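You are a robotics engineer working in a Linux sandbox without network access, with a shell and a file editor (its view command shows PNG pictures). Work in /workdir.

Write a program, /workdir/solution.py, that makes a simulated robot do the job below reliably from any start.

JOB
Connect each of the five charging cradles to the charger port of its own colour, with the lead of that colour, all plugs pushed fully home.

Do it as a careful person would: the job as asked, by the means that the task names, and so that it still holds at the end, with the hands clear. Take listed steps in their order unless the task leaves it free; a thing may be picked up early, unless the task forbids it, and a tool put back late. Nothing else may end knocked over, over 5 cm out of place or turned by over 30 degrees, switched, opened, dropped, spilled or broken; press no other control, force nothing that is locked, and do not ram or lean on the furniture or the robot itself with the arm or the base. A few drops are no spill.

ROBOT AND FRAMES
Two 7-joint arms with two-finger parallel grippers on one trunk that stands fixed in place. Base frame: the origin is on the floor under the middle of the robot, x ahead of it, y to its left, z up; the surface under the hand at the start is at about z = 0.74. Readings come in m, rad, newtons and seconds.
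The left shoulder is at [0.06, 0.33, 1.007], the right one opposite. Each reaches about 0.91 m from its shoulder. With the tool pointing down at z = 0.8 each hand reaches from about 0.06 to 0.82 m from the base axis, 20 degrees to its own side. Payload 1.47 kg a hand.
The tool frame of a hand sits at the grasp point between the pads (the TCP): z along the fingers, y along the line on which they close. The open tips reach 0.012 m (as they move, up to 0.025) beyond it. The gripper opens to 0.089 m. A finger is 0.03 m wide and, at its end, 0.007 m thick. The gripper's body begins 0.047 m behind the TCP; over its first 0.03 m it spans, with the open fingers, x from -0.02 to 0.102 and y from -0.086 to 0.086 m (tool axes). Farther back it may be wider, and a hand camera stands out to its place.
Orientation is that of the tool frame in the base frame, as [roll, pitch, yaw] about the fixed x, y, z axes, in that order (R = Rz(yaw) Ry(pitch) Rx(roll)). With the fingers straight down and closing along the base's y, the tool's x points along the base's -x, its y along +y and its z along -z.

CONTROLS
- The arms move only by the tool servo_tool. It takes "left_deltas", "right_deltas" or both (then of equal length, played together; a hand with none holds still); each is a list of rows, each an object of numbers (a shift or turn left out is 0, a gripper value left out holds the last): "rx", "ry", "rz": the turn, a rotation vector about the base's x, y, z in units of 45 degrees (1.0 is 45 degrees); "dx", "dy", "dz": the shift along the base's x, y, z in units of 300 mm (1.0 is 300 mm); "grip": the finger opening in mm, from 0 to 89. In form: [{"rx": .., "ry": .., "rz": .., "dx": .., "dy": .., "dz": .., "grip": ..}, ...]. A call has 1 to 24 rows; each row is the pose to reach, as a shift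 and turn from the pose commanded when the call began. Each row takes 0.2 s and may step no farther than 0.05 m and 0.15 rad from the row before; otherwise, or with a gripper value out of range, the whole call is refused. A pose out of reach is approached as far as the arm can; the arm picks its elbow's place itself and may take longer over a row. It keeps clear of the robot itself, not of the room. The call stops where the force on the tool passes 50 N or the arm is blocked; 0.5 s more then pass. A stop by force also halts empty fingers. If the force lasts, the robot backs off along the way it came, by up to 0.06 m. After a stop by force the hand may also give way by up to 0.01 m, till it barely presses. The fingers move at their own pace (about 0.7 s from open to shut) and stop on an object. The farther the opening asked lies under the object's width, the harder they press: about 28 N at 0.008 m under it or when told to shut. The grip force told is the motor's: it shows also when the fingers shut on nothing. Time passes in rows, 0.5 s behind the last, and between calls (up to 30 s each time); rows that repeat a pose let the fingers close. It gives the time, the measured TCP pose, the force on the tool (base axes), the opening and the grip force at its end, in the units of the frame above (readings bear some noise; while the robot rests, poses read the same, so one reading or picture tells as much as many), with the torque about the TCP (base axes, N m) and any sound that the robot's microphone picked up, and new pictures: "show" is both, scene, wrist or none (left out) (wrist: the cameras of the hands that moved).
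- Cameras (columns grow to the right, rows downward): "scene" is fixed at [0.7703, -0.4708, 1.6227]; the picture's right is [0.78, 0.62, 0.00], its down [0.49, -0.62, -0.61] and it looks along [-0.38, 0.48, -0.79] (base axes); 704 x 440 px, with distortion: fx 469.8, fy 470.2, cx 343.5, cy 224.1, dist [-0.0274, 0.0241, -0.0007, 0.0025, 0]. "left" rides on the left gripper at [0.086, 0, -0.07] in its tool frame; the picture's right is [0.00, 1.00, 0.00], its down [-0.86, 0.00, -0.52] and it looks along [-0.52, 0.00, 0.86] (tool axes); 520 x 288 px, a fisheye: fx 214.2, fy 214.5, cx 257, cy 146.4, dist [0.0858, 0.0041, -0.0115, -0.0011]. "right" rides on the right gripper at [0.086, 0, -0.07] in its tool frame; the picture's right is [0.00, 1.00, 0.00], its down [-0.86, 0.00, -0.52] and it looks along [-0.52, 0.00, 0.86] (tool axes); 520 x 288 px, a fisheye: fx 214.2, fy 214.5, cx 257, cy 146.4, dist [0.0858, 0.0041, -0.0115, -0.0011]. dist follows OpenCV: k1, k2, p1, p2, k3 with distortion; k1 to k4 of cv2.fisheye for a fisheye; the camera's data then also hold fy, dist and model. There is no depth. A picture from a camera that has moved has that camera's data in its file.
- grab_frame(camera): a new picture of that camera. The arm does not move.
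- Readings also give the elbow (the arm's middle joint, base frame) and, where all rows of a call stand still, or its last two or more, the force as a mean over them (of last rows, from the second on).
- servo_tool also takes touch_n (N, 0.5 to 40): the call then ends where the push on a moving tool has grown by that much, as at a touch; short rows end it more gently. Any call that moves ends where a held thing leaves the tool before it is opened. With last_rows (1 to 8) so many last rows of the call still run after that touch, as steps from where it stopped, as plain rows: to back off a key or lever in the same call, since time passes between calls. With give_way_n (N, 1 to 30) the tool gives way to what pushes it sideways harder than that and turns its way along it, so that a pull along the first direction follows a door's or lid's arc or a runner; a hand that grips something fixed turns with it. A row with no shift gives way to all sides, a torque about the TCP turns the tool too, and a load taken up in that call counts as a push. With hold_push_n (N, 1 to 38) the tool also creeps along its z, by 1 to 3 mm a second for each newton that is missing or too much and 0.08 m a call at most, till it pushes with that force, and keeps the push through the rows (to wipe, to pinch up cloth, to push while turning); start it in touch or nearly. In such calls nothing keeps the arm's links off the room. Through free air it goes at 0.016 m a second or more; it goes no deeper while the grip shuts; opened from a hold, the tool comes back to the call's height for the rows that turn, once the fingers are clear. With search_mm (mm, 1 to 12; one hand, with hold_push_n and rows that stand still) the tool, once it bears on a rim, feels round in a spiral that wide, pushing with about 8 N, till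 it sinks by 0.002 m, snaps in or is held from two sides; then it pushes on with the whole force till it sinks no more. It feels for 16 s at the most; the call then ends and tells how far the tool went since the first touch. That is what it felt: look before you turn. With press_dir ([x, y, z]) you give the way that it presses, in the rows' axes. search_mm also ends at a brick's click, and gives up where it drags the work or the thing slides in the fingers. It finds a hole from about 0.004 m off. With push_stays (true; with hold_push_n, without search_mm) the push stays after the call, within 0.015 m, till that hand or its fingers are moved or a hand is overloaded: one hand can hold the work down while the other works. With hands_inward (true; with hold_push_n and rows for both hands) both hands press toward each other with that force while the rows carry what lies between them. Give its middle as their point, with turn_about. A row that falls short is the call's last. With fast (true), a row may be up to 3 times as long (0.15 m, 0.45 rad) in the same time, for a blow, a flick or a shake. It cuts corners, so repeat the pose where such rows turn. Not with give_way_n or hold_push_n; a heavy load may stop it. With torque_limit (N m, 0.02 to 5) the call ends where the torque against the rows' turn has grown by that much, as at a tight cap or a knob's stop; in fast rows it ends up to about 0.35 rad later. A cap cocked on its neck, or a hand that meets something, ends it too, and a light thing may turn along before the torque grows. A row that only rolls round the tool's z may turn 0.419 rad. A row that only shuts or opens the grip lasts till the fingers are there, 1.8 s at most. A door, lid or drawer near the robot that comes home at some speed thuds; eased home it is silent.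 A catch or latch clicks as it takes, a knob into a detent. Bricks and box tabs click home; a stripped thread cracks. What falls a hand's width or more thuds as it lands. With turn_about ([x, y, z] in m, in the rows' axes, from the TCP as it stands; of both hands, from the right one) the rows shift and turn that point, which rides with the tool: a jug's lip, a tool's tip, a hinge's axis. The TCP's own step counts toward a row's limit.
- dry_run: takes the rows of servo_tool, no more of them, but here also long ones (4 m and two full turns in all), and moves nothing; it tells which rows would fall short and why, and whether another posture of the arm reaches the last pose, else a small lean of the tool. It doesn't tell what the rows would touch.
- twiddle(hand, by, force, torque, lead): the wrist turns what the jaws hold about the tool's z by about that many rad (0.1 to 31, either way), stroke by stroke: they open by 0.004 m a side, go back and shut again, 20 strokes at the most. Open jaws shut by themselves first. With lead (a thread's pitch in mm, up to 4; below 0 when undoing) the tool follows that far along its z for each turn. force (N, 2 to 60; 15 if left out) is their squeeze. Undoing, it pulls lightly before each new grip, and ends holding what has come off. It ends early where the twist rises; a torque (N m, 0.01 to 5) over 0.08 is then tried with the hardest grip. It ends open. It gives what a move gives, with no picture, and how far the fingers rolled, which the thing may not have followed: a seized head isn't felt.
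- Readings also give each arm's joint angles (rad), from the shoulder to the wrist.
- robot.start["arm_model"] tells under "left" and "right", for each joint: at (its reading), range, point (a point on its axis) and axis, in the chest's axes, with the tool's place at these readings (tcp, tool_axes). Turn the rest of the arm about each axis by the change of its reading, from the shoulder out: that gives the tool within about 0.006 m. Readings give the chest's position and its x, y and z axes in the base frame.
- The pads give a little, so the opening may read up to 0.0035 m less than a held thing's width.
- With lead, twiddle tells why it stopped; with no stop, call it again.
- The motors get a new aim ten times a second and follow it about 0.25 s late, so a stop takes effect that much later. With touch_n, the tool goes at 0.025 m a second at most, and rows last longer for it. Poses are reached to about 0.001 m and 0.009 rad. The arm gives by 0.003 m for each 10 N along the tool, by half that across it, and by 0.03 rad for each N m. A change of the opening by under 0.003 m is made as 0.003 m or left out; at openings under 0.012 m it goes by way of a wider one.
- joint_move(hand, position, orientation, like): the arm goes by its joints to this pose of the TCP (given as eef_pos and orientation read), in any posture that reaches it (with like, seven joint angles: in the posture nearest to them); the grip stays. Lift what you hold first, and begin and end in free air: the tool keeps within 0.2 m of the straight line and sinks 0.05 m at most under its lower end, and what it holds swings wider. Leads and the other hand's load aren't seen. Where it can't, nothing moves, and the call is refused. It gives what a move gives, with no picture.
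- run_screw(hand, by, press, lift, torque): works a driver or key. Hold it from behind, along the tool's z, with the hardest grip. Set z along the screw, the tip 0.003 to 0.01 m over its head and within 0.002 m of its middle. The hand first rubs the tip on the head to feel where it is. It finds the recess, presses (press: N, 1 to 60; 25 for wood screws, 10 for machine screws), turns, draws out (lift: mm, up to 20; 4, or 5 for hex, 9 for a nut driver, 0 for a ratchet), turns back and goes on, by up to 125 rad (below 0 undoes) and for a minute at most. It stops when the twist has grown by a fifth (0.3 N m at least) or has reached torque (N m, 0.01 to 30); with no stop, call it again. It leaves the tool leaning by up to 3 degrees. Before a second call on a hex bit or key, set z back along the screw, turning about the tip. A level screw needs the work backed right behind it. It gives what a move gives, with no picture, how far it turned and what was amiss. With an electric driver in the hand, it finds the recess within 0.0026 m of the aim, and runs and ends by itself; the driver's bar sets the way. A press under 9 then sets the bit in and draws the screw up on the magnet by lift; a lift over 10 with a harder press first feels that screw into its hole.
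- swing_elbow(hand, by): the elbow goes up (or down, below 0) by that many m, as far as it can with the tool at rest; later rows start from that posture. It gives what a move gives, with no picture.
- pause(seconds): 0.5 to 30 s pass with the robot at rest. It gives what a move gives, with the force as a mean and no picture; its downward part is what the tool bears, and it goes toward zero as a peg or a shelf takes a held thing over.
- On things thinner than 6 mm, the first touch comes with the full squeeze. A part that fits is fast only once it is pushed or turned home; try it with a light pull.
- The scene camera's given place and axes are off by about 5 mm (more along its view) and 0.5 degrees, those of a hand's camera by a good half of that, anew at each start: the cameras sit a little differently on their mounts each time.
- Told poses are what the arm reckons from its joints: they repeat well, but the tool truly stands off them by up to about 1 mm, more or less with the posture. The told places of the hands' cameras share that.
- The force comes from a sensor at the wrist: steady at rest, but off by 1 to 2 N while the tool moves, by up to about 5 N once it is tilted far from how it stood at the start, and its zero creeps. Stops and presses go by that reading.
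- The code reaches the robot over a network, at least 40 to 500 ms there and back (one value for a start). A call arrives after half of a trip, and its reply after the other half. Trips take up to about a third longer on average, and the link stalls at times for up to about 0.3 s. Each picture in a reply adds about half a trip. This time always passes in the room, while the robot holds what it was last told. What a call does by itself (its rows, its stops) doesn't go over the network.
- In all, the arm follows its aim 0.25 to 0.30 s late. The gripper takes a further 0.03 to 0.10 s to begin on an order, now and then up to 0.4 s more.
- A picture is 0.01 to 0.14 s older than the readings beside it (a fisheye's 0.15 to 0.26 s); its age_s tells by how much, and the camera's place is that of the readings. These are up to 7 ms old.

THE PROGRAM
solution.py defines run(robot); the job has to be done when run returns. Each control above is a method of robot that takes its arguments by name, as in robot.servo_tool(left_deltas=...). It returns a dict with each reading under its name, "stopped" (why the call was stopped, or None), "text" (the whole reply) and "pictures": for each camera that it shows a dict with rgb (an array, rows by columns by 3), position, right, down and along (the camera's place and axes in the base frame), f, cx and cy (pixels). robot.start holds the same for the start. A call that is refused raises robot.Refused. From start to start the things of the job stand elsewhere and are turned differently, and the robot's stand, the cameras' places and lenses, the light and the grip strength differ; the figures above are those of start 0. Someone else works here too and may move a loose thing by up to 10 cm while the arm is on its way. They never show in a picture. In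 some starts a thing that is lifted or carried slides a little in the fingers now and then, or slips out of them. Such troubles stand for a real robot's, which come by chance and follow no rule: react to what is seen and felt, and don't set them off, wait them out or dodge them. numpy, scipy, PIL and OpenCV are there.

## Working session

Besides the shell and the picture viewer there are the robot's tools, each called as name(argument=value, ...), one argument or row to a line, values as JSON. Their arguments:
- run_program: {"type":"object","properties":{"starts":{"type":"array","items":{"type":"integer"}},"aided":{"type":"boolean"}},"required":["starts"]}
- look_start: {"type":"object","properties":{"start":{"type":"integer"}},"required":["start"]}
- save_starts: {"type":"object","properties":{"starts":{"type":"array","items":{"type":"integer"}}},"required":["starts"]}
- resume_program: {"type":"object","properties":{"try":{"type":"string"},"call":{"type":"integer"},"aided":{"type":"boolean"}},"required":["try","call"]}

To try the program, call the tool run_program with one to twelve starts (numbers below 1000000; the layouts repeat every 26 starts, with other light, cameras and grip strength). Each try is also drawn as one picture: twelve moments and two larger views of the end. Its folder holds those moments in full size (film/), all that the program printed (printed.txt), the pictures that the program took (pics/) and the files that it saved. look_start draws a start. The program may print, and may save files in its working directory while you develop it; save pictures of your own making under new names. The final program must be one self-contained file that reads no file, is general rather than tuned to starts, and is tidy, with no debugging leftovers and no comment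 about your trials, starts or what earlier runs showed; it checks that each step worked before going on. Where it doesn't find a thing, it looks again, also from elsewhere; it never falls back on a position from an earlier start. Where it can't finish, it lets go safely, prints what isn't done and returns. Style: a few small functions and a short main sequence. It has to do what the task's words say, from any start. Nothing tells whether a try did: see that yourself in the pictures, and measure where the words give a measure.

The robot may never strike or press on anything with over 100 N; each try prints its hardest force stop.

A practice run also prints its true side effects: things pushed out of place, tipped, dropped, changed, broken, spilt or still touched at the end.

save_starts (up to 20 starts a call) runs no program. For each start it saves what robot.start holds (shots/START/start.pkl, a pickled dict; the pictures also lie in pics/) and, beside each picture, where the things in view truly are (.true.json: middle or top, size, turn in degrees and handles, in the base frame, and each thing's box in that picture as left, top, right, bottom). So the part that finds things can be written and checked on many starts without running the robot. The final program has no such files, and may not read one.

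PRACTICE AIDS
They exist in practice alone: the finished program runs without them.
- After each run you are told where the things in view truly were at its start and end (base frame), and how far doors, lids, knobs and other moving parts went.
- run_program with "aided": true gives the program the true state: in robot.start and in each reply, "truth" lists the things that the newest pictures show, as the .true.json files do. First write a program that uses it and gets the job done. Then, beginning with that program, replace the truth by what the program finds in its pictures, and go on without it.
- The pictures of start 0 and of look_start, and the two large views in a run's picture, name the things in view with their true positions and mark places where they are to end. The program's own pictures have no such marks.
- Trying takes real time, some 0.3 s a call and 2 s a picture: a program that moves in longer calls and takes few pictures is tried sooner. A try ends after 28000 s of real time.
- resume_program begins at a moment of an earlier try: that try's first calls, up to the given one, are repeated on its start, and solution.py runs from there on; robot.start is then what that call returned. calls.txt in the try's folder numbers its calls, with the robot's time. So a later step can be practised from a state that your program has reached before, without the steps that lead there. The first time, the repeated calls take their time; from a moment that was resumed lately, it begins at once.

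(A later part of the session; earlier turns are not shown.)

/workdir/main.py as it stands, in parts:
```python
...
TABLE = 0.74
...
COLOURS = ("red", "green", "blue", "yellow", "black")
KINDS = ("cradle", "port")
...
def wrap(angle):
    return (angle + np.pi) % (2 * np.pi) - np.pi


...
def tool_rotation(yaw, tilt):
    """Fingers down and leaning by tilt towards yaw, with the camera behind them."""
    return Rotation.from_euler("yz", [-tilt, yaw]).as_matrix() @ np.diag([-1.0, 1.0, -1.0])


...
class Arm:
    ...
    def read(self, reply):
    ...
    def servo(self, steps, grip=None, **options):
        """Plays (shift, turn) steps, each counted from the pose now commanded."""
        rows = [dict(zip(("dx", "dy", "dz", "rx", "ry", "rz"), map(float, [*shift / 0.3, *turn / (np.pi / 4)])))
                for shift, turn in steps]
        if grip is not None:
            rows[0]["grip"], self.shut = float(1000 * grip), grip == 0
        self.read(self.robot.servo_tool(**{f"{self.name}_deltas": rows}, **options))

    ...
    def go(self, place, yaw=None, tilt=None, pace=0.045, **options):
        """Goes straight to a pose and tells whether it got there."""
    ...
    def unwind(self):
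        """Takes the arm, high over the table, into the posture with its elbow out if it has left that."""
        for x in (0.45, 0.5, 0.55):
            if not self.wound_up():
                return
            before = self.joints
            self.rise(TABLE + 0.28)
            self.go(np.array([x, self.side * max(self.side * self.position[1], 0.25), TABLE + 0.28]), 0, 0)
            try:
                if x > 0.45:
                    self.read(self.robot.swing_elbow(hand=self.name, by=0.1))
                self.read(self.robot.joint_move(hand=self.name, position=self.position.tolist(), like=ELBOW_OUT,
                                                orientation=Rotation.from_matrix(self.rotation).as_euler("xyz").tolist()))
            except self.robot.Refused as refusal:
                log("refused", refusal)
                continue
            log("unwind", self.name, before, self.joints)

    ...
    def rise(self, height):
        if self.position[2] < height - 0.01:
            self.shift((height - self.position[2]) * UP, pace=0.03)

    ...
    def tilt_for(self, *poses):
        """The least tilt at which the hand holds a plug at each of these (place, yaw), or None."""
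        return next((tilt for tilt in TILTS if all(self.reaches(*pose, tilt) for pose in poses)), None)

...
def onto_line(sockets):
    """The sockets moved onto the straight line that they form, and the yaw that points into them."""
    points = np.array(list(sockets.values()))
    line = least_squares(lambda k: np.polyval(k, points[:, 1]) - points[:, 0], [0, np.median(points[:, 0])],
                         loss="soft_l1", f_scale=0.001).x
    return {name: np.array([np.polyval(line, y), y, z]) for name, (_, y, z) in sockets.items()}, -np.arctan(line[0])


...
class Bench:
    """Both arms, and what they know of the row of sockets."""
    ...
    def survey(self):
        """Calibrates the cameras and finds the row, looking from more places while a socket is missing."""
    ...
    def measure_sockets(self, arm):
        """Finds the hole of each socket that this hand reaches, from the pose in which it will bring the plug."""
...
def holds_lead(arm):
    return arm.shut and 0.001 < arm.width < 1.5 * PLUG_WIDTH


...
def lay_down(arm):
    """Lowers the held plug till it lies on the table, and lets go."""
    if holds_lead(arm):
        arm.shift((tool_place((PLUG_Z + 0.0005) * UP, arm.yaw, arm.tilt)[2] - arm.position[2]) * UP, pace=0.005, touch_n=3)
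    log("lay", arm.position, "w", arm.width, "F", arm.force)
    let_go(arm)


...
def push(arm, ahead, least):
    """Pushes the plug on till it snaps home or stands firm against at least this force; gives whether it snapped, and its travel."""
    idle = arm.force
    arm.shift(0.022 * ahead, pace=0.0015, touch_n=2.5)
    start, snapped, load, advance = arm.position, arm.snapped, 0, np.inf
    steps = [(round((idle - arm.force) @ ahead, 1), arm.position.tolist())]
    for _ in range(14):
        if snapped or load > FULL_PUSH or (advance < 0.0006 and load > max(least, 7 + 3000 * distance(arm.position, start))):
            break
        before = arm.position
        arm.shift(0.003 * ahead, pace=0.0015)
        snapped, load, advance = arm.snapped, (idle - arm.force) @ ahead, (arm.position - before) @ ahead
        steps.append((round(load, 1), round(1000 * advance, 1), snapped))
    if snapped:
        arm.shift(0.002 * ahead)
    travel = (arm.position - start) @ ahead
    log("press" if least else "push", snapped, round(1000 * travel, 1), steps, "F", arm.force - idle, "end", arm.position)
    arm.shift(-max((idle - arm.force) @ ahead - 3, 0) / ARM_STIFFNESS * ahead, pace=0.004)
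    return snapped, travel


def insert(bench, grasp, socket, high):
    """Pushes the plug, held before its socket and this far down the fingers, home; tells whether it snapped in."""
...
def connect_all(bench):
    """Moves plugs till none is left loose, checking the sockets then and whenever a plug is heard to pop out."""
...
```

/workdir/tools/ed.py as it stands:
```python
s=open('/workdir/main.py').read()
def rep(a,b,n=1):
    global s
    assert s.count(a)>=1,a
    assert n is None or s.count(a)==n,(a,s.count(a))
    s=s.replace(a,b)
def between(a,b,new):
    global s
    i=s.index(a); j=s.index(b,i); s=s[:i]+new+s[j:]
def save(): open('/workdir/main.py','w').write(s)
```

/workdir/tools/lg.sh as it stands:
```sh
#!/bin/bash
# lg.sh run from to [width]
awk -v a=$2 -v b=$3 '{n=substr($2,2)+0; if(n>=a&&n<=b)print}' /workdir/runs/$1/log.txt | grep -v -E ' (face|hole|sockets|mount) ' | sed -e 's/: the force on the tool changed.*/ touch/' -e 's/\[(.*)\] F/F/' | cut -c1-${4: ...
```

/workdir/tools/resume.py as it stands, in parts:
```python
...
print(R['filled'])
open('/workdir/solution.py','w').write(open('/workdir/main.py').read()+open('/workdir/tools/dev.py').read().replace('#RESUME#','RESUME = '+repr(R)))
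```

run_program(
  starts=[220,246,272,208,210,216,224,201],
  aided=true,
)

```text
start 220: the program ran to its end; ended at 1575 s after 1036 calls; force stops 0; side effects: none; picture: runs/026_start220/film.png
truly, at the start (base frame, m): red lead middle [0.416, 0.158, 0.744]; red plug middle [0.527, 0.191, 0.746], turned -97.0 degrees; red plug middle [0.549, 0.144, 0.746], turned -87.0 degrees; blue lead middle [0.445, -0.223, 0.742]; blue plug middle [0.566, -0.256, 0.746], turned -117.0 degrees; blue plug middle [0.544, -0.299, 0.746], turned -118.0 degrees; green lead middle [0.402, 0.13, 0.743]; green plug middle [0.525, 0.103, 0.746], turned -116.0 degrees; green plug middle [0.504, 0.058, 0.746], turned -106.0 degrees; yellow lead middle [0.455, 0.289, 0.742]; yellow plug middle [0.541, 0.38, 0.746], turned -55.0 degrees; yellow plug middle [0.569, 0.341, 0.746], turned -55.0 degrees; black lead middle [0.341, -0.152, 0.743]; black plug middle [0.467, -0.101, 0.746], turned -74.0 degrees; black plug middle [0.448, -0.131, 0.746], turned -62.0 degrees; electric corkscrew middle [0.706, 0.16, 0.824], turned -90.0 degrees
truly, at the end (base frame, m): red lead middle [0.552, 0.17, 0.769]; red plug middle [0.6, 0.35, 0.776], turned -89.0 degrees; red plug middle [0.6, 0.036, 0.776], turned -90.0 degrees; blue lead middle [0.537, 0.101, 0.771]; blue plug middle [0.599, 0.255, 0.777], turned -1.0 degrees; blue plug middle [0.6, -0.036, 0.776], turned 91.0 degrees; green lead middle [0.548, 0.072, 0.768]; green plug middle [0.6, 0.16, 0.776], turned -89.0 degrees; green plug middle [0.6, -0.072, 0.776], turned -91.0 degrees; yellow lead middle [0.527, -0.049, 0.776]; yellow plug middle [0.6, -0.16, 0.776], turned -90.0 degrees; yellow plug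 middle [0.6, 0.072, 0.776], turned -90.0 degrees; black lead middle [0.516, -0.13, 0.759]; black plug middle [0.6, -0.255, 0.776], turned -89.0 degrees; black plug middle [0.6, 0.0, 0.776], turned -89.0 degrees; milk whisk middle [0.706, 0.35, 0.828], turned -90.0 degrees
clock 1575 wall 1063 calls 1036

start 246: the program ran to its end; ended at 1171 s after 789 calls; force stops 0; side effects: none; picture: runs/026_start246/film.png
truly, at the start (base frame, m): red lead middle [0.416, 0.158, 0.744]; red plug middle [0.527, 0.191, 0.746], turned -97.0 degrees; red plug middle [0.549, 0.144, 0.746], turned -87.0 degrees; blue lead middle [0.445, -0.223, 0.742]; blue plug middle [0.566, -0.256, 0.746], turned -117.0 degrees; blue plug middle [0.544, -0.299, 0.746], turned -118.0 degrees; green lead middle [0.402, 0.13, 0.743]; green plug middle [0.525, 0.103, 0.746], turned -116.0 degrees; green plug middle [0.504, 0.058, 0.746], turned -106.0 degrees; yellow lead middle [0.455, 0.289, 0.742]; yellow plug middle [0.541, 0.38, 0.746], turned -55.0 degrees; yellow plug middle [0.569, 0.341, 0.746], turned -55.0 degrees; black lead middle [0.341, -0.152, 0.743]; black plug middle [0.467, -0.101, 0.746], turned -74.0 degrees; black plug middle [0.448, -0.131, 0.746], turned -62.0 degrees; nutmeg grinder middle [0.706, 0.255, 0.818], turned -90.0 degrees
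truly, at the end (base frame, m): red lead middle [0.515, 0.18, 0.757]; red plug middle [0.6, 0.35, 0.776], turned -90.0 degrees; red plug middle [0.6, 0.036, 0.776], turned -90.0 degrees; blue lead middle [0.528, 0.098, 0.773]; blue plug middle [0.6, -0.036, 0.776], turned -91.0 degrees; blue plug middle [0.6, 0.255, 0.776], turned -90.0 degrees; green lead middle [0.513, 0.082, 0.755]; green plug middle [0.6, 0.16, 0.776], turned -90.0 degrees; green plug middle [0.6, -0.072, 0.776], turned -91.0 degrees; yellow lead middle [0.494, -0.041, 0.764]; yellow plug middle [0.6, 0.072, 0.776], turned -90.0 degrees; yellow plug middle [0.6, -0.16, 0.776], turned -91.0 degrees; black lead middle [0.497, -0.127, 0.756]; black plug middle [0.6, 0.0, 0.776], turned -90.0 degrees; black plug middle [0.6, -0.255, 0.776], turned -91.0 degrees; milk whisk middle [0.706, 0.35, 0.828], turned -90.0 degrees
clock 1171 wall 736 calls 789

start 272: the program ran to its end; ended at 1165 s after 786 calls; force stops 0; side effects: none; picture: runs/026_start272/film.png
truly, at the start (base frame, m): red lead middle [0.416, 0.158, 0.744]; red plug middle [0.527, 0.191, 0.746], turned -97.0 degrees; red plug middle [0.549, 0.144, 0.746], turned -87.0 degrees; blue lead middle [0.445, -0.223, 0.742]; blue plug middle [0.566, -0.256, 0.746], turned -117.0 degrees; blue plug middle [0.544, -0.299, 0.746], turned -118.0 degrees; green lead middle [0.402, 0.13, 0.743]; green plug middle [0.525, 0.103, 0.746], turned -116.0 degrees; green plug middle [0.504, 0.058, 0.746], turned -106.0 degrees; yellow lead middle [0.455, 0.289, 0.742]; yellow plug middle [0.541, 0.38, 0.746], turned -55.0 degrees; yellow plug middle [0.569, 0.341, 0.746], turned -55.0 degrees; black lead middle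 [0.341, -0.152, 0.743]; black plug middle [0.467, -0.101, 0.746], turned -74.0 degrees; black plug middle [0.448, -0.131, 0.746], turned -62.0 degrees; electric corkscrew middle [0.706, 0.16, 0.824], turned -90.0 degrees
truly, at the end (base frame, m): red lead middle [0.515, 0.179, 0.759]; red plug middle [0.6, 0.35, 0.776], turned -90.0 degrees; red plug middle [0.6, 0.036, 0.776], turned -90.0 degrees; blue lead middle [0.504, 0.109, 0.758]; blue plug middle [0.6, 0.255, 0.776], turned -90.0 degrees; blue plug middle [0.6, -0.036, 0.776], turned -90.0 degrees; green lead middle [0.513, 0.081, 0.755]; green plug middle [0.6, 0.16, 0.776], turned -90.0 degrees; green plug middle [0.6, -0.072, 0.776], turned -90.0 degrees; yellow lead middle [0.494, -0.055, 0.759]; yellow plug middle [0.6, 0.072, 0.776], turned -90.0 degrees; yellow plug middle [0.6, -0.16, 0.776], turned -90.0 degrees; black lead middle [0.497, -0.128, 0.756]; black plug middle [0.6, 0.0, 0.776], turned -90.0 degrees; black plug middle [0.6, -0.255, 0.776], turned -90.0 degrees; milk whisk middle [0.706, 0.35, 0.828], turned -90.0 degrees
clock 1165 wall 709 calls 786

start 208: the program ran to its end; ended at 1237 s after 728 calls; force stops 0; side effects: none; picture: runs/026_start208/film.png
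truly, at the start (base frame, m): red lead middle [0.391, 0.233, 0.744]; red plug middle [0.507, 0.182, 0.746], turned -125.0 degrees; red plug middle [0.478, 0.143, 0.746], turned -124.0 degrees; blue lead middle [0.447, -0.294, 0.742]; blue plug middle [0.549, -0.221, 0.746], turned -65.0 degrees; blue plug middle [0.569, -0.265, 0.746], turned -65.0 degrees; green lead middle [0.435, 0.146, 0.743]; green plug middle [0.56, 0.125, 0.746], turned -109.0 degrees; green plug middle [0.54, 0.083, 0.746], turned -112.0 degrees; yellow lead middle [0.372, 0.307, 0.743]; yellow plug middle [0.472, 0.385, 0.746], turned -62.0 degrees; yellow plug middle [0.492, 0.341, 0.746], turned -65.0 degrees; black lead middle [0.474, 0.069, 0.743]; black plug middle [0.589, 0.021, 0.746], turned -122.0 degrees; black plug middle [0.563, -0.02, 0.746], turned -123.0 degrees; candle lighter middle [0.756, -0.11, 0.832], turned -90.0 degrees
truly, at the end (base frame, m): red lead middle [0.562, 0.244, 0.756]; red plug middle [0.65, 0.4, 0.776], turned -90.0 degrees; red plug middle [0.65, 0.086, 0.776], turned -90.0 degrees; blue lead middle [0.554, 0.159, 0.758]; blue plug middle [0.65, 0.305, 0.776], turned -90.0 degrees; blue plug middle [0.65, 0.014, 0.776], turned -90.0 degrees; green lead middle [0.543, 0.095, 0.756]; green plug middle [0.65, 0.21, 0.776], turned -90.0 degrees; green plug middle [0.65, -0.022, 0.776], turned -90.0 degrees; yellow lead middle [0.542, 0.007, 0.758]; yellow plug middle [0.65, 0.122, 0.776], turned -90.0 degrees; yellow plug middle [0.65, -0.11, 0.776], turned -90.0 degrees; black lead middle [0.547, -0.072, 0.755]; black plug middle [0.65, 0.05, 0.776], turned -90.0 degrees; black plug middle [0.65, -0.205, 0.776], turned -90.0 degrees; milk whisk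 middle [0.756, 0.4, 0.828], turned -90.0 degrees
clock 1236 wall 692 calls 728

start 210: the program ran to its end; ended at 1145 s after 728 calls; force stops 0; side effects: none; picture: runs/026_start210/film.png
truly, at the start (base frame, m): red lead middle [0.546, 0.199, 0.742]; red plug middle [0.669, 0.224, 0.746], turned -90.0 degrees; red plug middle [0.67, 0.176, 0.746], turned -90.0 degrees; blue lead middle [0.515, -0.33, 0.742]; blue plug middle [0.616, -0.256, 0.746], turned -65.0 degrees; blue plug middle [0.637, -0.299, 0.746], turned -65.0 degrees; green lead middle [0.485, 0.024, 0.743]; green plug middle [0.609, 0.067, 0.746], turned -79.0 degrees; green plug middle [0.601, 0.027, 0.746], turned -81.0 degrees; yellow lead middle [0.488, 0.392, 0.742]; yellow plug middle [0.612, 0.415, 0.746], turned -91.0 degrees; yellow plug middle [0.611, 0.367, 0.746], turned -91.0 degrees; black lead middle [0.504, -0.029, 0.743]; black plug middle [0.624, -0.085, 0.746], turned -122.0 degrees; black plug middle [0.583, -0.117, 0.746], turned -118.0 degrees; electric corkscrew middle [0.806, 0.21, 0.824], turned -90.0 degrees
truly, at the end (base frame, m): red lead middle [0.612, 0.241, 0.755]; red plug middle [0.7, 0.4, 0.776], turned -90.0 degrees; red plug middle [0.7, 0.086, 0.776], turned -90.0 degrees; blue lead middle [0.604, 0.158, 0.758]; blue plug middle [0.7, 0.305, 0.775], turned -90.0 degrees; blue plug middle [0.7, 0.014, 0.776], turned -90.0 degrees; green lead middle [0.593, 0.094, 0.754]; green plug middle [0.7, 0.21, 0.776], turned -90.0 degrees; green plug middle [0.7, -0.022, 0.776], turned -90.0 degrees; yellow lead middle [0.591, 0.01, 0.759]; yellow plug middle [0.7, 0.122, 0.776], turned -90.0 degrees; yellow plug middle [0.7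, -0.11, 0.776], turned 5.0 degrees; black lead middle [0.597, -0.077, 0.755]; black plug middle [0.7, 0.05, 0.776], turned -90.0 degrees; black plug middle [0.7, -0.205, 0.776], turned -90.0 degrees; milk whisk middle [0.806, 0.4, 0.828], turned -90.0 degrees
clock 1145 wall 685 calls 728

start 216: the program ran to its end; ended at 1019 s after 690 calls; force stops 0; side effects: none; picture: runs/026_start216/film.png
truly, at the start (base frame, m): red lead middle [0.474, 0.177, 0.744]; red plug middle [0.599, 0.166, 0.746], turned -107.0 degrees; red plug middle [0.586, 0.119, 0.746], turned -103.0 degrees; blue lead middle [0.524, -0.241, 0.743]; blue plug middle [0.641, -0.29, 0.746], turned -123.0 degrees; blue plug middle [0.612, -0.328, 0.746], turned -123.0 degrees; green lead middle [0.501, 0.073, 0.742]; green plug middle [0.625, 0.059, 0.746], turned -108.0 degrees; green plug middle [0.611, 0.013, 0.746], turned -108.0 degrees; yellow lead middle [0.44, 0.207, 0.744]; yellow plug middle [0.518, 0.304, 0.746], turned -51.0 degrees; yellow plug middle [0.549, 0.268, 0.746], turned -51.0 degrees; black lead middle [0.482, -0.143, 0.743]; black plug middle [0.567, -0.052, 0.746], turned -53.0 degrees; black plug middle [0.596, -0.091, 0.746], turned -53.0 degrees; electric corkscrew middle [0.806, 0.16, 0.824], turned -90.0 degrees
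truly, at the end (base frame, m): red lead middle [0.651, 0.163, 0.772]; red plug middle [0.7, 0.35, 0.776], turned -90.0 degrees; red plug middle [0.7, 0.036, 0.776], turned -90.0 degrees; blue lead middle [0.623, 0.082, 0.765]; blue plug middle [0.7, 0.255, 0.775], turned 167.0 degrees; blue plug middle [0.7, -0.036, 0.776], turned -90.0 degrees; green lead middle [0.598, 0.056, 0.754]; green plug middle [0.7, 0.16, 0.776], turned -90.0 degrees; green plug middle [0.7, -0.072, 0.776], turned -90.0 degrees; yellow lead middle [0.639, -0.011, 0.767]; yellow plug middle [0.7, -0.16, 0.776], turned -89.0 degrees; yellow plug middle [0.7, 0.072, 0.776], turned -90.0 degrees; black lead middle [0.618, -0.092, 0.761]; black plug middle [0.7, 0.0, 0.776], turned -90.0 degrees; black plug middle [0.7, -0.255, 0.776], turned -90.0 degrees; milk whisk middle [0.806, 0.35, 0.828], turned -90.0 degrees
clock 1019 wall 672 calls 690

start 224: the program ran to its end; ended at 1362 s after 889 calls; force stops 0; side effects: none; picture: runs/026_start224/film.png
truly, at the start (base frame, m): red lead middle [0.452, 0.176, 0.742]; red plug middle [0.571, 0.135, 0.746], turned -120.0 degrees; red plug middle [0.547, 0.093, 0.746], turned -120.0 degrees; blue lead middle [0.385, -0.229, 0.742]; blue plug middle [0.501, -0.276, 0.746], turned -123.0 degrees; blue plug middle [0.475, -0.317, 0.746], turned -123.0 degrees; green lead middle [0.444, -0.068, 0.744]; green plug middle [0.54, 0.01, 0.746], turned -66.0 degrees; green plug middle [0.565, -0.032, 0.746], turned -62.0 degrees; yellow lead middle [0.443, 0.28, 0.742]; yellow plug middle [0.561, 0.322, 0.746], turned -82.0 degrees; yellow plug middle [0.568, 0.274, 0.746], turned -82.0 degrees; black lead middle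 [0.427, -0.098, 0.743]; black plug middle [0.548, -0.127, 0.746], turned -114.0 degrees; black plug middle [0.529, -0.171, 0.746], turned -110.0 degrees; nutmeg grinder middle [0.756, 0.205, 0.818], turned -90.0 degrees
truly, at the end (base frame, m): red lead middle [0.562, 0.143, 0.757]; red plug middle [0.65, 0.3, 0.776], turned -90.0 degrees; red plug middle [0.65, -0.014, 0.776], turned -90.0 degrees; blue lead middle [0.554, 0.056, 0.758]; blue plug middle [0.65, 0.205, 0.775], turned -90.0 degrees; blue plug middle [0.65, -0.086, 0.776], turned -90.0 degrees; green lead middle [0.607, -0.049, 0.765]; green plug middle [0.65, -0.122, 0.776], turned -90.0 degrees; green plug middle [0.65, 0.11, 0.776], turned -90.0 degrees; yellow lead middle [0.542, -0.092, 0.758]; yellow plug middle [0.65, 0.022, 0.776], turned -90.0 degrees; yellow plug middle [0.65, -0.21, 0.776], turned -90.0 degrees; black lead middle [0.593, -0.154, 0.763]; black plug middle [0.65, -0.05, 0.776], turned -90.0 degrees; black plug middle [0.65, -0.305, 0.776], turned -90.0 degrees; milk whisk middle [0.756, 0.3, 0.828], turned -90.0 degrees
clock 1362 wall 908 calls 889

start 201: the program ran to its end; ended at 1137 s after 745 calls; force stops 0; side effects: none; picture: runs/026_start201/film.png
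truly, at the start (base frame, m): red lead middle [0.434, 0.217, 0.742]; red plug middle [0.551, 0.263, 0.746], turned -79.0 degrees; red plug middle [0.56, 0.216, 0.746], turned -79.0 degrees; blue lead middle [0.439, -0.222, 0.742]; blue plug middle [0.564, -0.235, 0.746], turned -107.0 degrees; blue plug middle [0.55, -0.281, 0.746], turned -107.0 degrees; green lead middle [0.488, 0.006, 0.742]; green plug middle [0.605, 0.051, 0.746], turned -80.0 degrees; green plug middle [0.613, 0.003, 0.746], turned -80.0 degrees; yellow lead middle [0.461, 0.443, 0.742]; yellow plug middle [0.586, 0.446, 0.746], turned -100.0 degrees; yellow plug middle [0.578, 0.399, 0.746], turned -100.0 degrees; black lead middle [0.419, -0.083, 0.742]; black plug middle [0.544, -0.098, 0.746], turned -108.0 degrees; black plug middle [0.529, -0.144, 0.746], turned -108.0 degrees; honey stirrer middle [0.756, -0.205, 0.831], turned -90.0 degrees
truly, at the end (base frame, m): red lead middle [0.561, 0.242, 0.757]; red plug middle [0.65, 0.4, 0.776], turned -90.0 degrees; red plug middle [0.65, 0.086, 0.776], turned -91.0 degrees; blue lead middle [0.554, 0.159, 0.759]; blue plug middle [0.65, 0.305, 0.776], turned -91.0 degrees; blue plug middle [0.65, 0.014, 0.776], turned -91.0 degrees; green lead middle [0.543, 0.095, 0.754]; green plug middle [0.65, 0.21, 0.776], turned -91.0 degrees; green plug middle [0.65, -0.022, 0.776], turned -91.0 degrees; yellow lead middle [0.542, 0.01, 0.758]; yellow plug middle [0.65, 0.122, 0.776], turned -91.0 degrees; yellow plug middle [0.65, -0.11, 0.776], turned -91.0 degrees; black lead middle [0.547, -0.076, 0.757]; black plug middle [0.65, 0.05, 0.776], turned -90.0 degrees; black plug middle [0.65, -0.205, 0.776], turned -91.0 degrees; milk whisk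 middle [0.756, 0.4, 0.828], turned -90.0 degrees
clock 1137 wall 672 calls 745
```

```bash
cd /workdir; python tools/res.py 026 | cut -c1-700; cp main.py tools/main_v8.py; cat runs/026_start220/printed.txt | head; ls runs/026_start220 | grep -v shot
```

```text
026_201 ok | uu gC92:S gP128:S kP167:S kC204:S yX241:L rP264:S rC299:S bC331:L bP357:S bC392:uuR!cL bC429:uuh46(w7)DL bC466:uS yC504:L yP528:S yC562:S..........=10
026_208 ok | uu kC92:S kP127:S rC160:S rP199:h-18(w6)L rP229:S gC262:S gP297:(w20)u gP320:h92(w2)DL gP346:S yC384:h-18(w6)L bC410:L bP436:Su bC477:S yP508:S yC542:S..........=10
026_210 ok | uu gX80:L kP105:S kC142:S yX174:L rC202:S rP236:h42(w7)DL rP263:L rP287:S gP320:S gC358:S bC391:L bP417:S bC450:S yC487:h46(w3)DL yP515:S yC548:S........[6].=10
026_216 ok | uu kC89:S kP127:S rX169:L gC194:S gP231:S rP264:Su rC306:S yC340:uuL yP381:S yC419:(w17)S bC452:L bP476:S bC509:S.(w17)[6]........=10
026_220 ok | uu gP97:S rX131:L gC154:S bX192:L kC220:h52(w3)DL kC270:S kP314:L kP352:S yX395:h42(w7)DL rP420:i0S rC466:RR(w20)RRu rC486:h50(w3)DL rC513:S bC550:L bP574:S bC608:uuxxxxxxxxS yC744:L yP772:S yC809:L yC835:xS..........=10
026_224 ok | uu kC95:S kP132:h-18(w5)L kP158:(w20) kP207:h64(w2)DL kP258:uh46(w2)DL kP298:xS rX347:L gC371:S gP407:S yX448:L rC471:S rP506:S bC542:L bP566:S bC600:S yC634:L yP663:S yC697:uuSRu..........=10
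026_246 ok | uu gP98:S gC136:S bX170:h42(w8)DL kC195:S kP229:S yX267:h42(w7)DL rP294:h86(w3)DLu rP324:S rC365:S bC397:L bP421:S bC457:uuS yC502:L yP528:uS yC571:uuxxS..........=10
026_272 ok | uu gP97:S gC132:S bX168:h42(w8)DL kC193:S kP228:S yX266:h42(w7)DL rP296:h90(w3)DLu rP326:S rC366:S bC408:L yC432:Lu bP461:S bC498:uuS yP538:uS yC577:uuxxSu..........=10
clock 1575 wall 1063 calls 1036
calls.txt
film
film.png
log.txt
pics
printed.txt
solution.py
start.pkl
```

```bash
cd /workdir; ./tools/lg.sh 026_start220 608 744 200 | grep -E 'aim|push|pick|insp|beside'; echo; grep -E ' (press|pick) ' runs/026_start220/log.txt | tail -20 | cut -c1-230 | sed -e 's/right tilt/r/' -e 's/left tilt/l/' -e 's/flip False//' | grep -B1 -A1 -E '0\.25[0-9]' ; echo; grep -E ' press ' runs/026_start210/log.txt runs/026_start216/log.txt | awk '$5>2.5' | cut -c1-330
```

```text
 980.7 #612 inspect right ['(0.3849 0.0297 55d q0.66)'] | TRUE (0.3685 0.0296 0.746 144d t88) (0.5870 -0.0360 0.776 -180d t90)
 986.1 #616 beside right [] | TRUE (0.3685 0.0296 0.746 144d t88) (0.5870 -0.0360 0.776 -180d t90)
1006.4 #625 inspect left ['(0.3828 0.0314 58d q0.73)'] | TRUE (0.3685 0.0296 0.746 144d t88) (0.5870 -0.0360 0.776 -180d t90)
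1014.9 #629 beside left ['(0.3854 0.0328 57d q0.71)'] | TRUE (0.3685 0.0296 0.746 144d t88) (0.5870 -0.0360 0.776 -180d t90)
1034.2 #638 beside left ['(0.3854 0.0324 54d q0.64)'] | TRUE (0.3685 0.0296 0.746 144d t88) (0.5870 -0.0360 0.776 -180d t90)
1047.3 #647 pick 20 left tilt 0.0 yaw 58.0 flip False off [-0.1  0.3 -0.5] w 0.0121 F [0.4 0.6 1. ] | INHAND [-9.2 11.8  1.6] dyaw 83 tilt 87 [0.3679 0.0302 0.747 ]
1071.2 #657 aim ('blue', 'cradle') 0 0 0 | INHAND [-10.8  13.5   0.1] dyaw 92 tilt 84 [0.5833 0.268  0.776 ]
1074.4 #659 push False 0.2 F [-8.7  1.7  4.2] end [0.5815 0.2545 0.7992]
1078.7 #664 aim ('blue', 'cradle') 0 0 0.2 | INHAND [-11.1 -13.4   3.5] dyaw -89 tilt 95 [0.5842 0.241  0.773 ]
1085.6 #670 push False 5.4 F [-24.3   4.1  12.3] end [0.5819 0.2542 0.7951]
1093.2 #677 push False 0.6 F [-11.9   1.1   5.5] end [0.579  0.2542 0.7935]
1097.1 #682 aim ('blue', 'cradle') 0 0 0.4 | INHAND [ -9.5 -13.1   9.5] dyaw -91 tilt 104 [0.586 0.241 0.775]
1104.0 #688 push False 2.9 F [-25.9   3.4   5.1] end [0.5743 0.2541 0.7862]
1109.0 #693 aim ('blue', 'cradle') 0 0.0022 0 | INHAND [-8.1 13.3  2.2] dyaw 91 tilt 79 [0.5855 0.268  0.78  ]
1114.8 #698 push False 3.3 F [-20.5   2.4   9.6] end [0.5816 0.2541 0.8019]
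1118.7 #703 aim ('blue', 'cradle') 0 -0.0022 0 | INHAND [-7.8 13.5  1.9] dyaw 91 tilt 79 [0.5865 0.268  0.775 ]
1122.6 #706 push False 0.6 F [-10.8   0.2   2.1] end [0.5789 0.2539 0.7946]
1126.2 #711 aim ('blue', 'cradle') 0.0028 0 0 | INHAND [-7.8 13.   2. ] dyaw 90 tilt 79 [0.586 0.27  0.777]
1130.2 #714 push False 0.3 F [-12.8   0.8   5.1] end [0.5787 0.256  0.7983]
1134.0 #719 aim ('blue', 'cradle') -0.0028 0 0 | INHAND [-7.1 13.2  2.8] dyaw 89 tilt 79 [0.587 0.265 0.778]
1137.8 #722 push False 0.3 F [-12.1   0.6   3.5] end [0.5787 0.2508 0.7983]
1141.6 #727 aim ('blue', 'cradle') 0 0 0.1 | INHAND [-7.8 13.5  4.5] dyaw 90 tilt 85 [0.5868 0.268  0.777 ]
1149.1 #734 push True 9.0 F [-19.3   2.8   9.1] end [0.5852 0.254  0.797 ]

1394.0 #890 pick 20 r 0.0 yaw 1.0  off [-0.3 -0.2  0.6] w 0.0121 F [-2.1  3.  -0.3] | INHAND [-0.3  0.9  2.4] dyaw 0 tilt 90 [ 0.613  -0.2548  0.776 ]
1398.2 #894 press False 0.5 [(-0.9, [0.5932, -0.2559, 0.7969]), (5.9, 0.1, False), (15.0, 0.2, False), (22.5, 0.2, False)] F [-22.5  -4.1   5.9] end [ 0.5937 -0.2557  0.7973]
1411.4 #903 pick 20 r 0.0 yaw 1.0  off [-0.2  0.1  0.2] w 0.0121 F [-1.4 -0.4 -0.1] | INHAND [-0.3  0.3  2.7] dyaw -1 tilt 90 [ 0.613 -0.16   0.776]
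--
1545.4 #1012 pick 20 l 0.0 yaw 1.0  off [ 0.8 -0.1 -0.3] w 0.0121 F [0.8 0.6 0.7] | INHAND [-12.   13.7   4.4] dyaw 89 tilt 87 [0.599 0.268 0.777]
1549.7 #1016 press False 0.5 [(0.1, [0.5911, 0.2541, 0.796]), (7.9, 0.2, False), (14.4, 0.2, False), (21.0, 0.1, False)] F [-21.    2.5   9.1] end [0.5916 0.2541 0.7963]
1563.4 #1027 pick 20 l 0.0 yaw 1.0  off [ 0.3 -0.2 -0.2] w 0.0121 F [0.1 1.  0.6] | INHAND [2.4 0.8 3.3] dyaw 0 tilt 90 [0.613  0.3502 0.776 ]

runs/026_start210/log.txt: 955.0 #586 press False 0.6 [(-0.4, [0.6922, -0.2045, 0.7963]), (7.2, 0.2, False), (15.9, 0.1, False), (22.2, 0.3, False)] F [-22.2  -2.8   7.5] end [ 0.6928 -0.2042  0.7964]
runs/026_start210/log.txt: 974.7 #601 press False 0.5 [(-0.5, [0.6928, -0.1088, 0.7965]), (7.7, 0.2, False), (15.0, 0.1, False), (22.2, 0.2, False)] F [-22.2  -6.2   7.8] end [ 0.6933 -0.1088  0.7965]
runs/026_start210/log.txt: 992.3 #614 press False 0.7 [(0.1, [0.6909, -0.021, 0.7976]), (7.7, 0.2, False), (15.7, 0.2, False), (22.2, 0.3, False)] F [-22.2  -7.5   7.4] end [ 0.6916 -0.0208  0.7977]
runs/026_start210/log.txt:1119.1 #710 press False 6.3 [(-0.0, [0.6913, 0.3053, 0.7965]), (8.3, 0.1, False), (17.8, 0.1, False), (24.9, 0.8, False), (28.4, 0.9, False), (26.3, 3.6, False), (33.0, 0.8, False)] F [-33.    4.3   7.1] end [0.6976 0.3051 0.7947]
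runs/026_start216/log.txt: 840.6 #549 press False 0.6 [(-0.2, [0.6923, -0.255, 0.7969]), (9.7, 0.2, False), (16.5, 0.1, False), (24.9, 0.3, False)] F [-24.9  -4.4   9.3] end [ 0.6929 -0.2548  0.7971]
runs/026_start216/log.txt: 860.6 #565 press False 5.7 [(-0.6, [0.6921, -0.16, 0.796]), (8.5, 0.2, False), (15.1, 0.1, False), (22.8, 0.6, False), (26.6, 1.0, False), (27.4, 1.9, False), (32.4, 1.9, False)] F [-32.4  -8.3   7.6] end [ 0.6978 -0.1599  0.7943]
runs/026_start216/log.txt: 879.5 #579 press False 0.6 [(0.0, [0.6921, -0.072, 0.7957]), (9.1, 0.2, False), (16.2, 0.1, False), (25.7, 0.3, False)] F [-25.7  -8.1   7.3] end [ 0.6927 -0.0719  0.7961]
runs/026_start216/log.txt: 899.2 #595 press False 0.2 [(-0.5, [0.6895, -0.0363, 0.7978]), (5.5, 0.1, False), (15.0, 0.2, False), (21.7, -0.1, False)] F [-21.7  -7.1   7.5] end [ 0.6897 -0.0359  0.7983]
runs/026_start216/log.txt: 915.4 #609 press False 0.5 [(0.0, [0.6891, -0.0002, 0.7982]), (6.9, 0.1, False), (15.7, 0.2, False), (22.0, 0.2, False)] F [-22.   -8.5   6.6] end [0.6896 0.0003 0.7986]
runs/026_start216/log.txt: 936.7 #624 press False 0.4 [(-0.1, [0.6898, 0.0357, 0.7974]), (7.1, 0.1, False), (14.9, 0.2, False), (22.4, 0.1, False)] F [-22.4   7.1   7.3] end [0.6902 0.0355 0.7977]
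runs/026_start216/log.txt: 953.5 #637 press False 0.5 [(0.1, [0.6932, 0.0717, 0.7964]), (6.4, 0.1, False), (16.2, 0.2, False), (24.1, 0.2, False)] F [-24.1   7.2   7.2] end [0.6937 0.0714 0.7967]
runs/026_start216/log.txt: 973.1 #654 press False 0.4 [(-0.2, [0.6923, 0.1598, 0.7962]), (7.5, 0.1, False), (15.1, 0.3, False), (21.2, -0.0, False)] F [-21.2   4.1   7.6] end [0.6927 0.1594 0.7964]
runs/026_start216/log.txt: 993.7 #672 press False 0.9 [(0.1, [0.6923, 0.2548, 0.7964]), (8.1, 0.2, False), (15.8, 0.2, False), (21.5, 0.5, False)] F [-21.5   2.8   7.6] end [0.6932 0.2548 0.7968]
```

```bash
cd /workdir; ls runs/026_start220/film runs/026_start220/pics | head -30; grep -n -i -E 'snap|pop|click' runs/026_start220/calls.txt | head -3; sed -n '730,737p' runs/026_start220/calls.txt | cut -c1-300; ./tools/lg.sh 026_start220 734 734 100; grep '#734 push' runs/026_start220/log.txt | cut -c1-400
```

```text
runs/026_start220/film:
00_0s.png
01_51s.png
02_99s.png
03_142s.png
04_226s.png
05_356s.png
06_549s.png
07_717s.png
08_895s.png
09_1051s.png
10_1298s.png
11_1575s.png

runs/026_start220/pics:
000_left.json
000_left.png
000_right.json
000_right.png
000_scene.json
000_scene.png
006_left.json
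006_left.png
009_left.json
009_left.png
013_left.json
013_left.png
016_left.json
016_left.png
023_right.json
730 1145.2 s servo_tool
731 1146.2 s servo_tool
732 1147.2 s servo_tool
733 1148.3 s servo_tool
734 1149.1 s servo_tool
735 1150.1 s servo_tool
736 1151.1 s servo_tool
737 1154.1 s servo_tool
1149.1 #734 push True 9.0 F [-19.3   2.8   9.1] end [0.5852 0.254  0.797 ]
1149.1 #734 push True 9.0 [(0.4, [0.5762, 0.2542, 0.7977]), (3.7, 0.9, False), (6.4, 1.8, False), (11.5, 1.5, False), (16.2, 0.8, False), (13.9, 3.9, True)] F [-19.3   2.8   9.1] end [0.5852 0.254  0.797 ]
```

View /workdir/runs/026_start220/film.png

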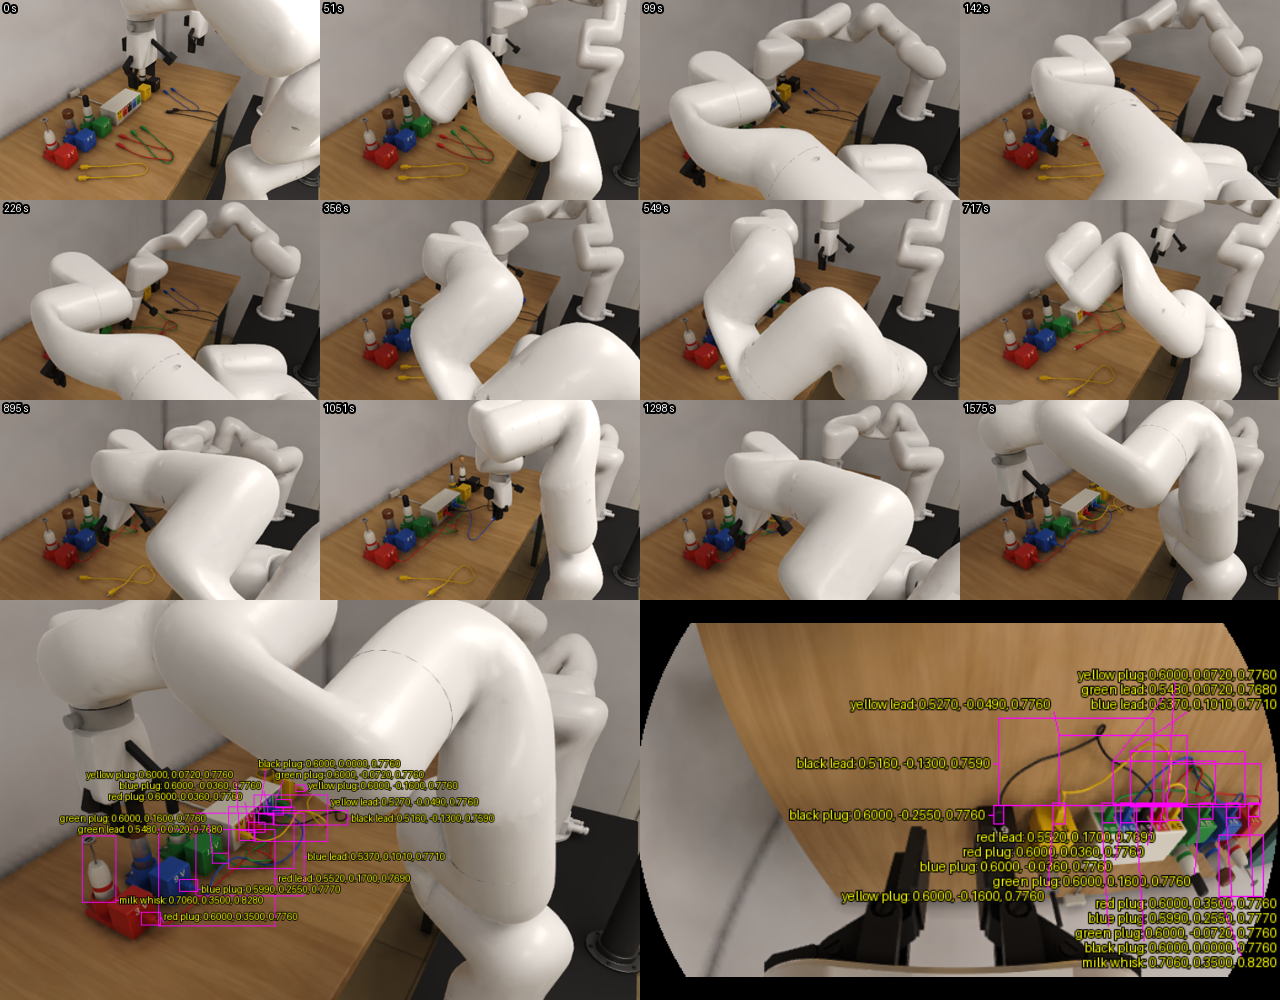

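```bash
cd /workdir; cat > /tmp/wood.py <<'E'
import sys,glob,pickle; sys.path.insert(0,'/workdir'); sys.path.insert(0,'/workdir/tools')
import numpy as np, cv2
from PIL import Image
out=[]
for d in sorted(glob.glob('/workdir/runs/0[12]*')):
    for h in ('left','right'):
        fs=sorted(glob.glob(d+f'/pics/*_{h}.png'))
        if len(fs)<8: continue
        rs=[]
        for f in fs[1:5]+fs[-4:]:
            im=np.float32(Image.open(f).convert('RGB'))[20:130,130:390].reshape(-1,3)
            r=im[:,0]/(im[:,2]+1); rs.append(np.percentile(r,60))
        out.append((round(float(np.median(rs)),2),round(float(min(rs)),2),d.split('/')[-1],h))
out.sort(); print(len(out)); print(out[:8]); print(out[-3:])
E
python /tmp/wood.py
```

```text
200
[(1.89, 1.78, '012_start6', 'left'), (1.89, 1.81, '013_start6', 'left'), (2.01, 1.92, '021_start54', 'right'), (2.05, 1.97, '015_start18', 'right'), (2.09, 2.05, '023_start142', 'right'), (2.1, 2.0, '024_start132', 'left'), (2.1, 2.04, '015_start18', 'left'), (2.1, 2.05, '024_start142', 'right')]
[(2.63, 2.47, '012_start7', 'right'), (2.75, 2.64, '023_start128', 'right'), (2.89, 2.78, '018_start29', 'left')]
```

```bash
cd /workdir; python - <<'E'
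import sys; sys.path.insert(0,'tools')
import ed
ed.between('''            way = goal - [*self.position, self.yaw, self.tilt]
''','''            if self.stopped or count <= 20:''','''            way, level = goal - [*self.position, self.yaw, self.tilt], tool_rotation(self.yaw, self.tilt)
            roll = Rotation.from_matrix(level @ self.rotation.T)
            count = int(max(np.linalg.norm(way[:3]) / pace, (np.linalg.norm(way[3:]) + roll.magnitude()) / 0.13)) + 1
            shares = np.arange(1, min(count, 20) + 1) / count
            turns = [Rotation.from_matrix(tool_rotation(*(goal - way * (1 - share))[3:]) @ level.T)
                     * Rotation.from_rotvec(share * roll.as_rotvec()) for share in shares]
            self.servo([(share * way[:3], turn.as_rotvec()) for share, turn in zip(shares, turns)], **options)
''')
ed.rep('''        arm.sockets = onto_line(holes)[0] if len(holes) > 2 else holes
''','''        holes = onto_line(holes)[0] if len(holes) > 2 else holes
        arm.sockets = {name: hole for name, hole in holes.items() if arm.tilt_for((hole, self.yaw)) is not None}
''')
ed.between('''def run(robot):''','''    for name in itertools.product(COLOURS, KINDS):
        if name not in bench.filled:''','''def withdraw(bench):
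    """Lets go of whatever is still held and takes both hands up and away from the row."""
    for arm in bench.arms:
        if holds_lead(arm):
            lay_down(arm)
        arm.rise(TABLE + 0.2)
    for arm in sorted(bench.arms, key=lambda arm: -arm.side * arm.position[1]):
        arm.go(np.array([0.45, 0.3 * arm.side, TABLE + 0.26]), 0, 0)


def run(robot):
    bench = Bench(robot)
    try:
        bench.survey()
        for arm in bench.arms:
            bench.measure_sockets(arm)
        connect_all(bench)
    except robot.Refused as refusal:
        print("stopped, because a move was refused:", refusal)
    withdraw(bench)
''')
ed.save()
E
cat > tools/strip.py <<'E'
import ast,re
s=open('/workdir/main.py').read()
L=s.split('\n'); drop=set()
t=ast.parse(s)
def is_log(n): return isinstance(n,ast.Expr) and isinstance(n.value,ast.Call) and getattr(n.value.func,'id','')=='log'
for n in ast.walk(t):
    if is_log(n): drop|=set(range(n.lineno-1,n.end_lineno))
    if isinstance(n,ast.For) and all(is_log(b) for b in n.body): drop|=set(range(n.lineno-1,n.end_lineno))
s='\n'.join(l for i,l in enumerate(L) if i not in drop)
for a,b in (('            before = self.joints\n',''),('except self.robot.Refused as refusal:','except self.robot.Refused:'),
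            ('    steps = [(round((idle - arm.force) @ ahead, 1), arm.position.tolist())]\n',''),
            ('        steps.append((round(load, 1), round(1000 * advance, 1), snapped))\n','')):
    assert s.count(a)==1,a
    s=s.replace(a,b)
assert not re.search(r'\b(log|show)\(',s)
ast.parse(s); open('/workdir/solution.py','w').write(s)
print(len(s.split('\n')),'lines; longest',max(map(len,s.split('\n'))))
E
python tools/strip.py; python -c "import solution"; python -m pyflakes solution.py 2>&1 | head; awk 'length>132 {print FNR": "length}' solution.py; grep -n -A16 'def unwind' solution.py
python - <<'E'
import sys; sys.path.insert(0,'/workdir')
import solution as m, numpy as np
from scipy.spatial.transform import Rotation as R
a=m.Arm.__new__(m.Arm); rng=np.random.default_rng(0); worst=0; err=0
for _ in range(2000):
    y,t=rng.uniform(-2,2),rng.uniform(0,.6); a.rotation=R.from_rotvec(rng.normal(size=3)*0.1).as_matrix()@m.tool_rotation(y,t)
    a.yaw=y+m.wrap(np.arctan2(-a.rotation[0,1],a.rotation[1,1])-y); a.tilt=np.arcsin(-a.rotation[2,0]); a.position=np.zeros(3); a.stopped=True
    got=[]; a.servo=lambda steps,**k: got.extend(steps)
    y2,t2=y+rng.uniform(-1.5,1.5),rng.uniform(0,.6); a.go(np.array([.1,0,0]),y2,t2)
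    rs=[R.identity()]+[R.from_rotvec(s[1]) for s in got]
    worst=max(worst,max((b*c.inv()).magnitude() for b,c in zip(rs[1:],rs)))
    if len(got)<20: err=max(err,R.from_matrix(rs[-1].as_matrix()@a.rotation@m.tool_rotation(y2,t2).T).magnitude())
print(worst,err)
E
```

```text
1086 lines; longest 150
python3.13: No module named pyflakes
408: 133
630: 135
639: 135
642: 141
644: 150
645: 139
702: 133
718: 133
836: 133
929: 133
291:    def unwind(self):
292-        """Takes the arm, high over the table, into the posture with its elbow out if it has left that."""
293-        for x in (0.45, 0.5, 0.55):
294-            if not self.wound_up():
295-                return
296-            self.rise(TABLE + 0.28)
297-            self.go(np.array([x, self.side * max(self.side * self.position[1], 0.25), TABLE + 0.28]), 0, 0)
298-            try:
299-                if x > 0.45:
300-                    self.read(self.robot.swing_elbow(hand=self.name, by=0.1))
301-                self.read(self.robot.joint_move(hand=self.name, position=self.position.tolist(), like=ELBOW_OUT,
302-                                                orientation=Rotation.from_matrix(self.rotation).as_euler("xyz").tolist()))
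303-            except self.robot.Refused:
304-                continue
305-
306-    def settle_at(self, place, yaw, tilt):
307-        for _ in range(3):
0.12933288288623895 9.057228439919112e-16
```

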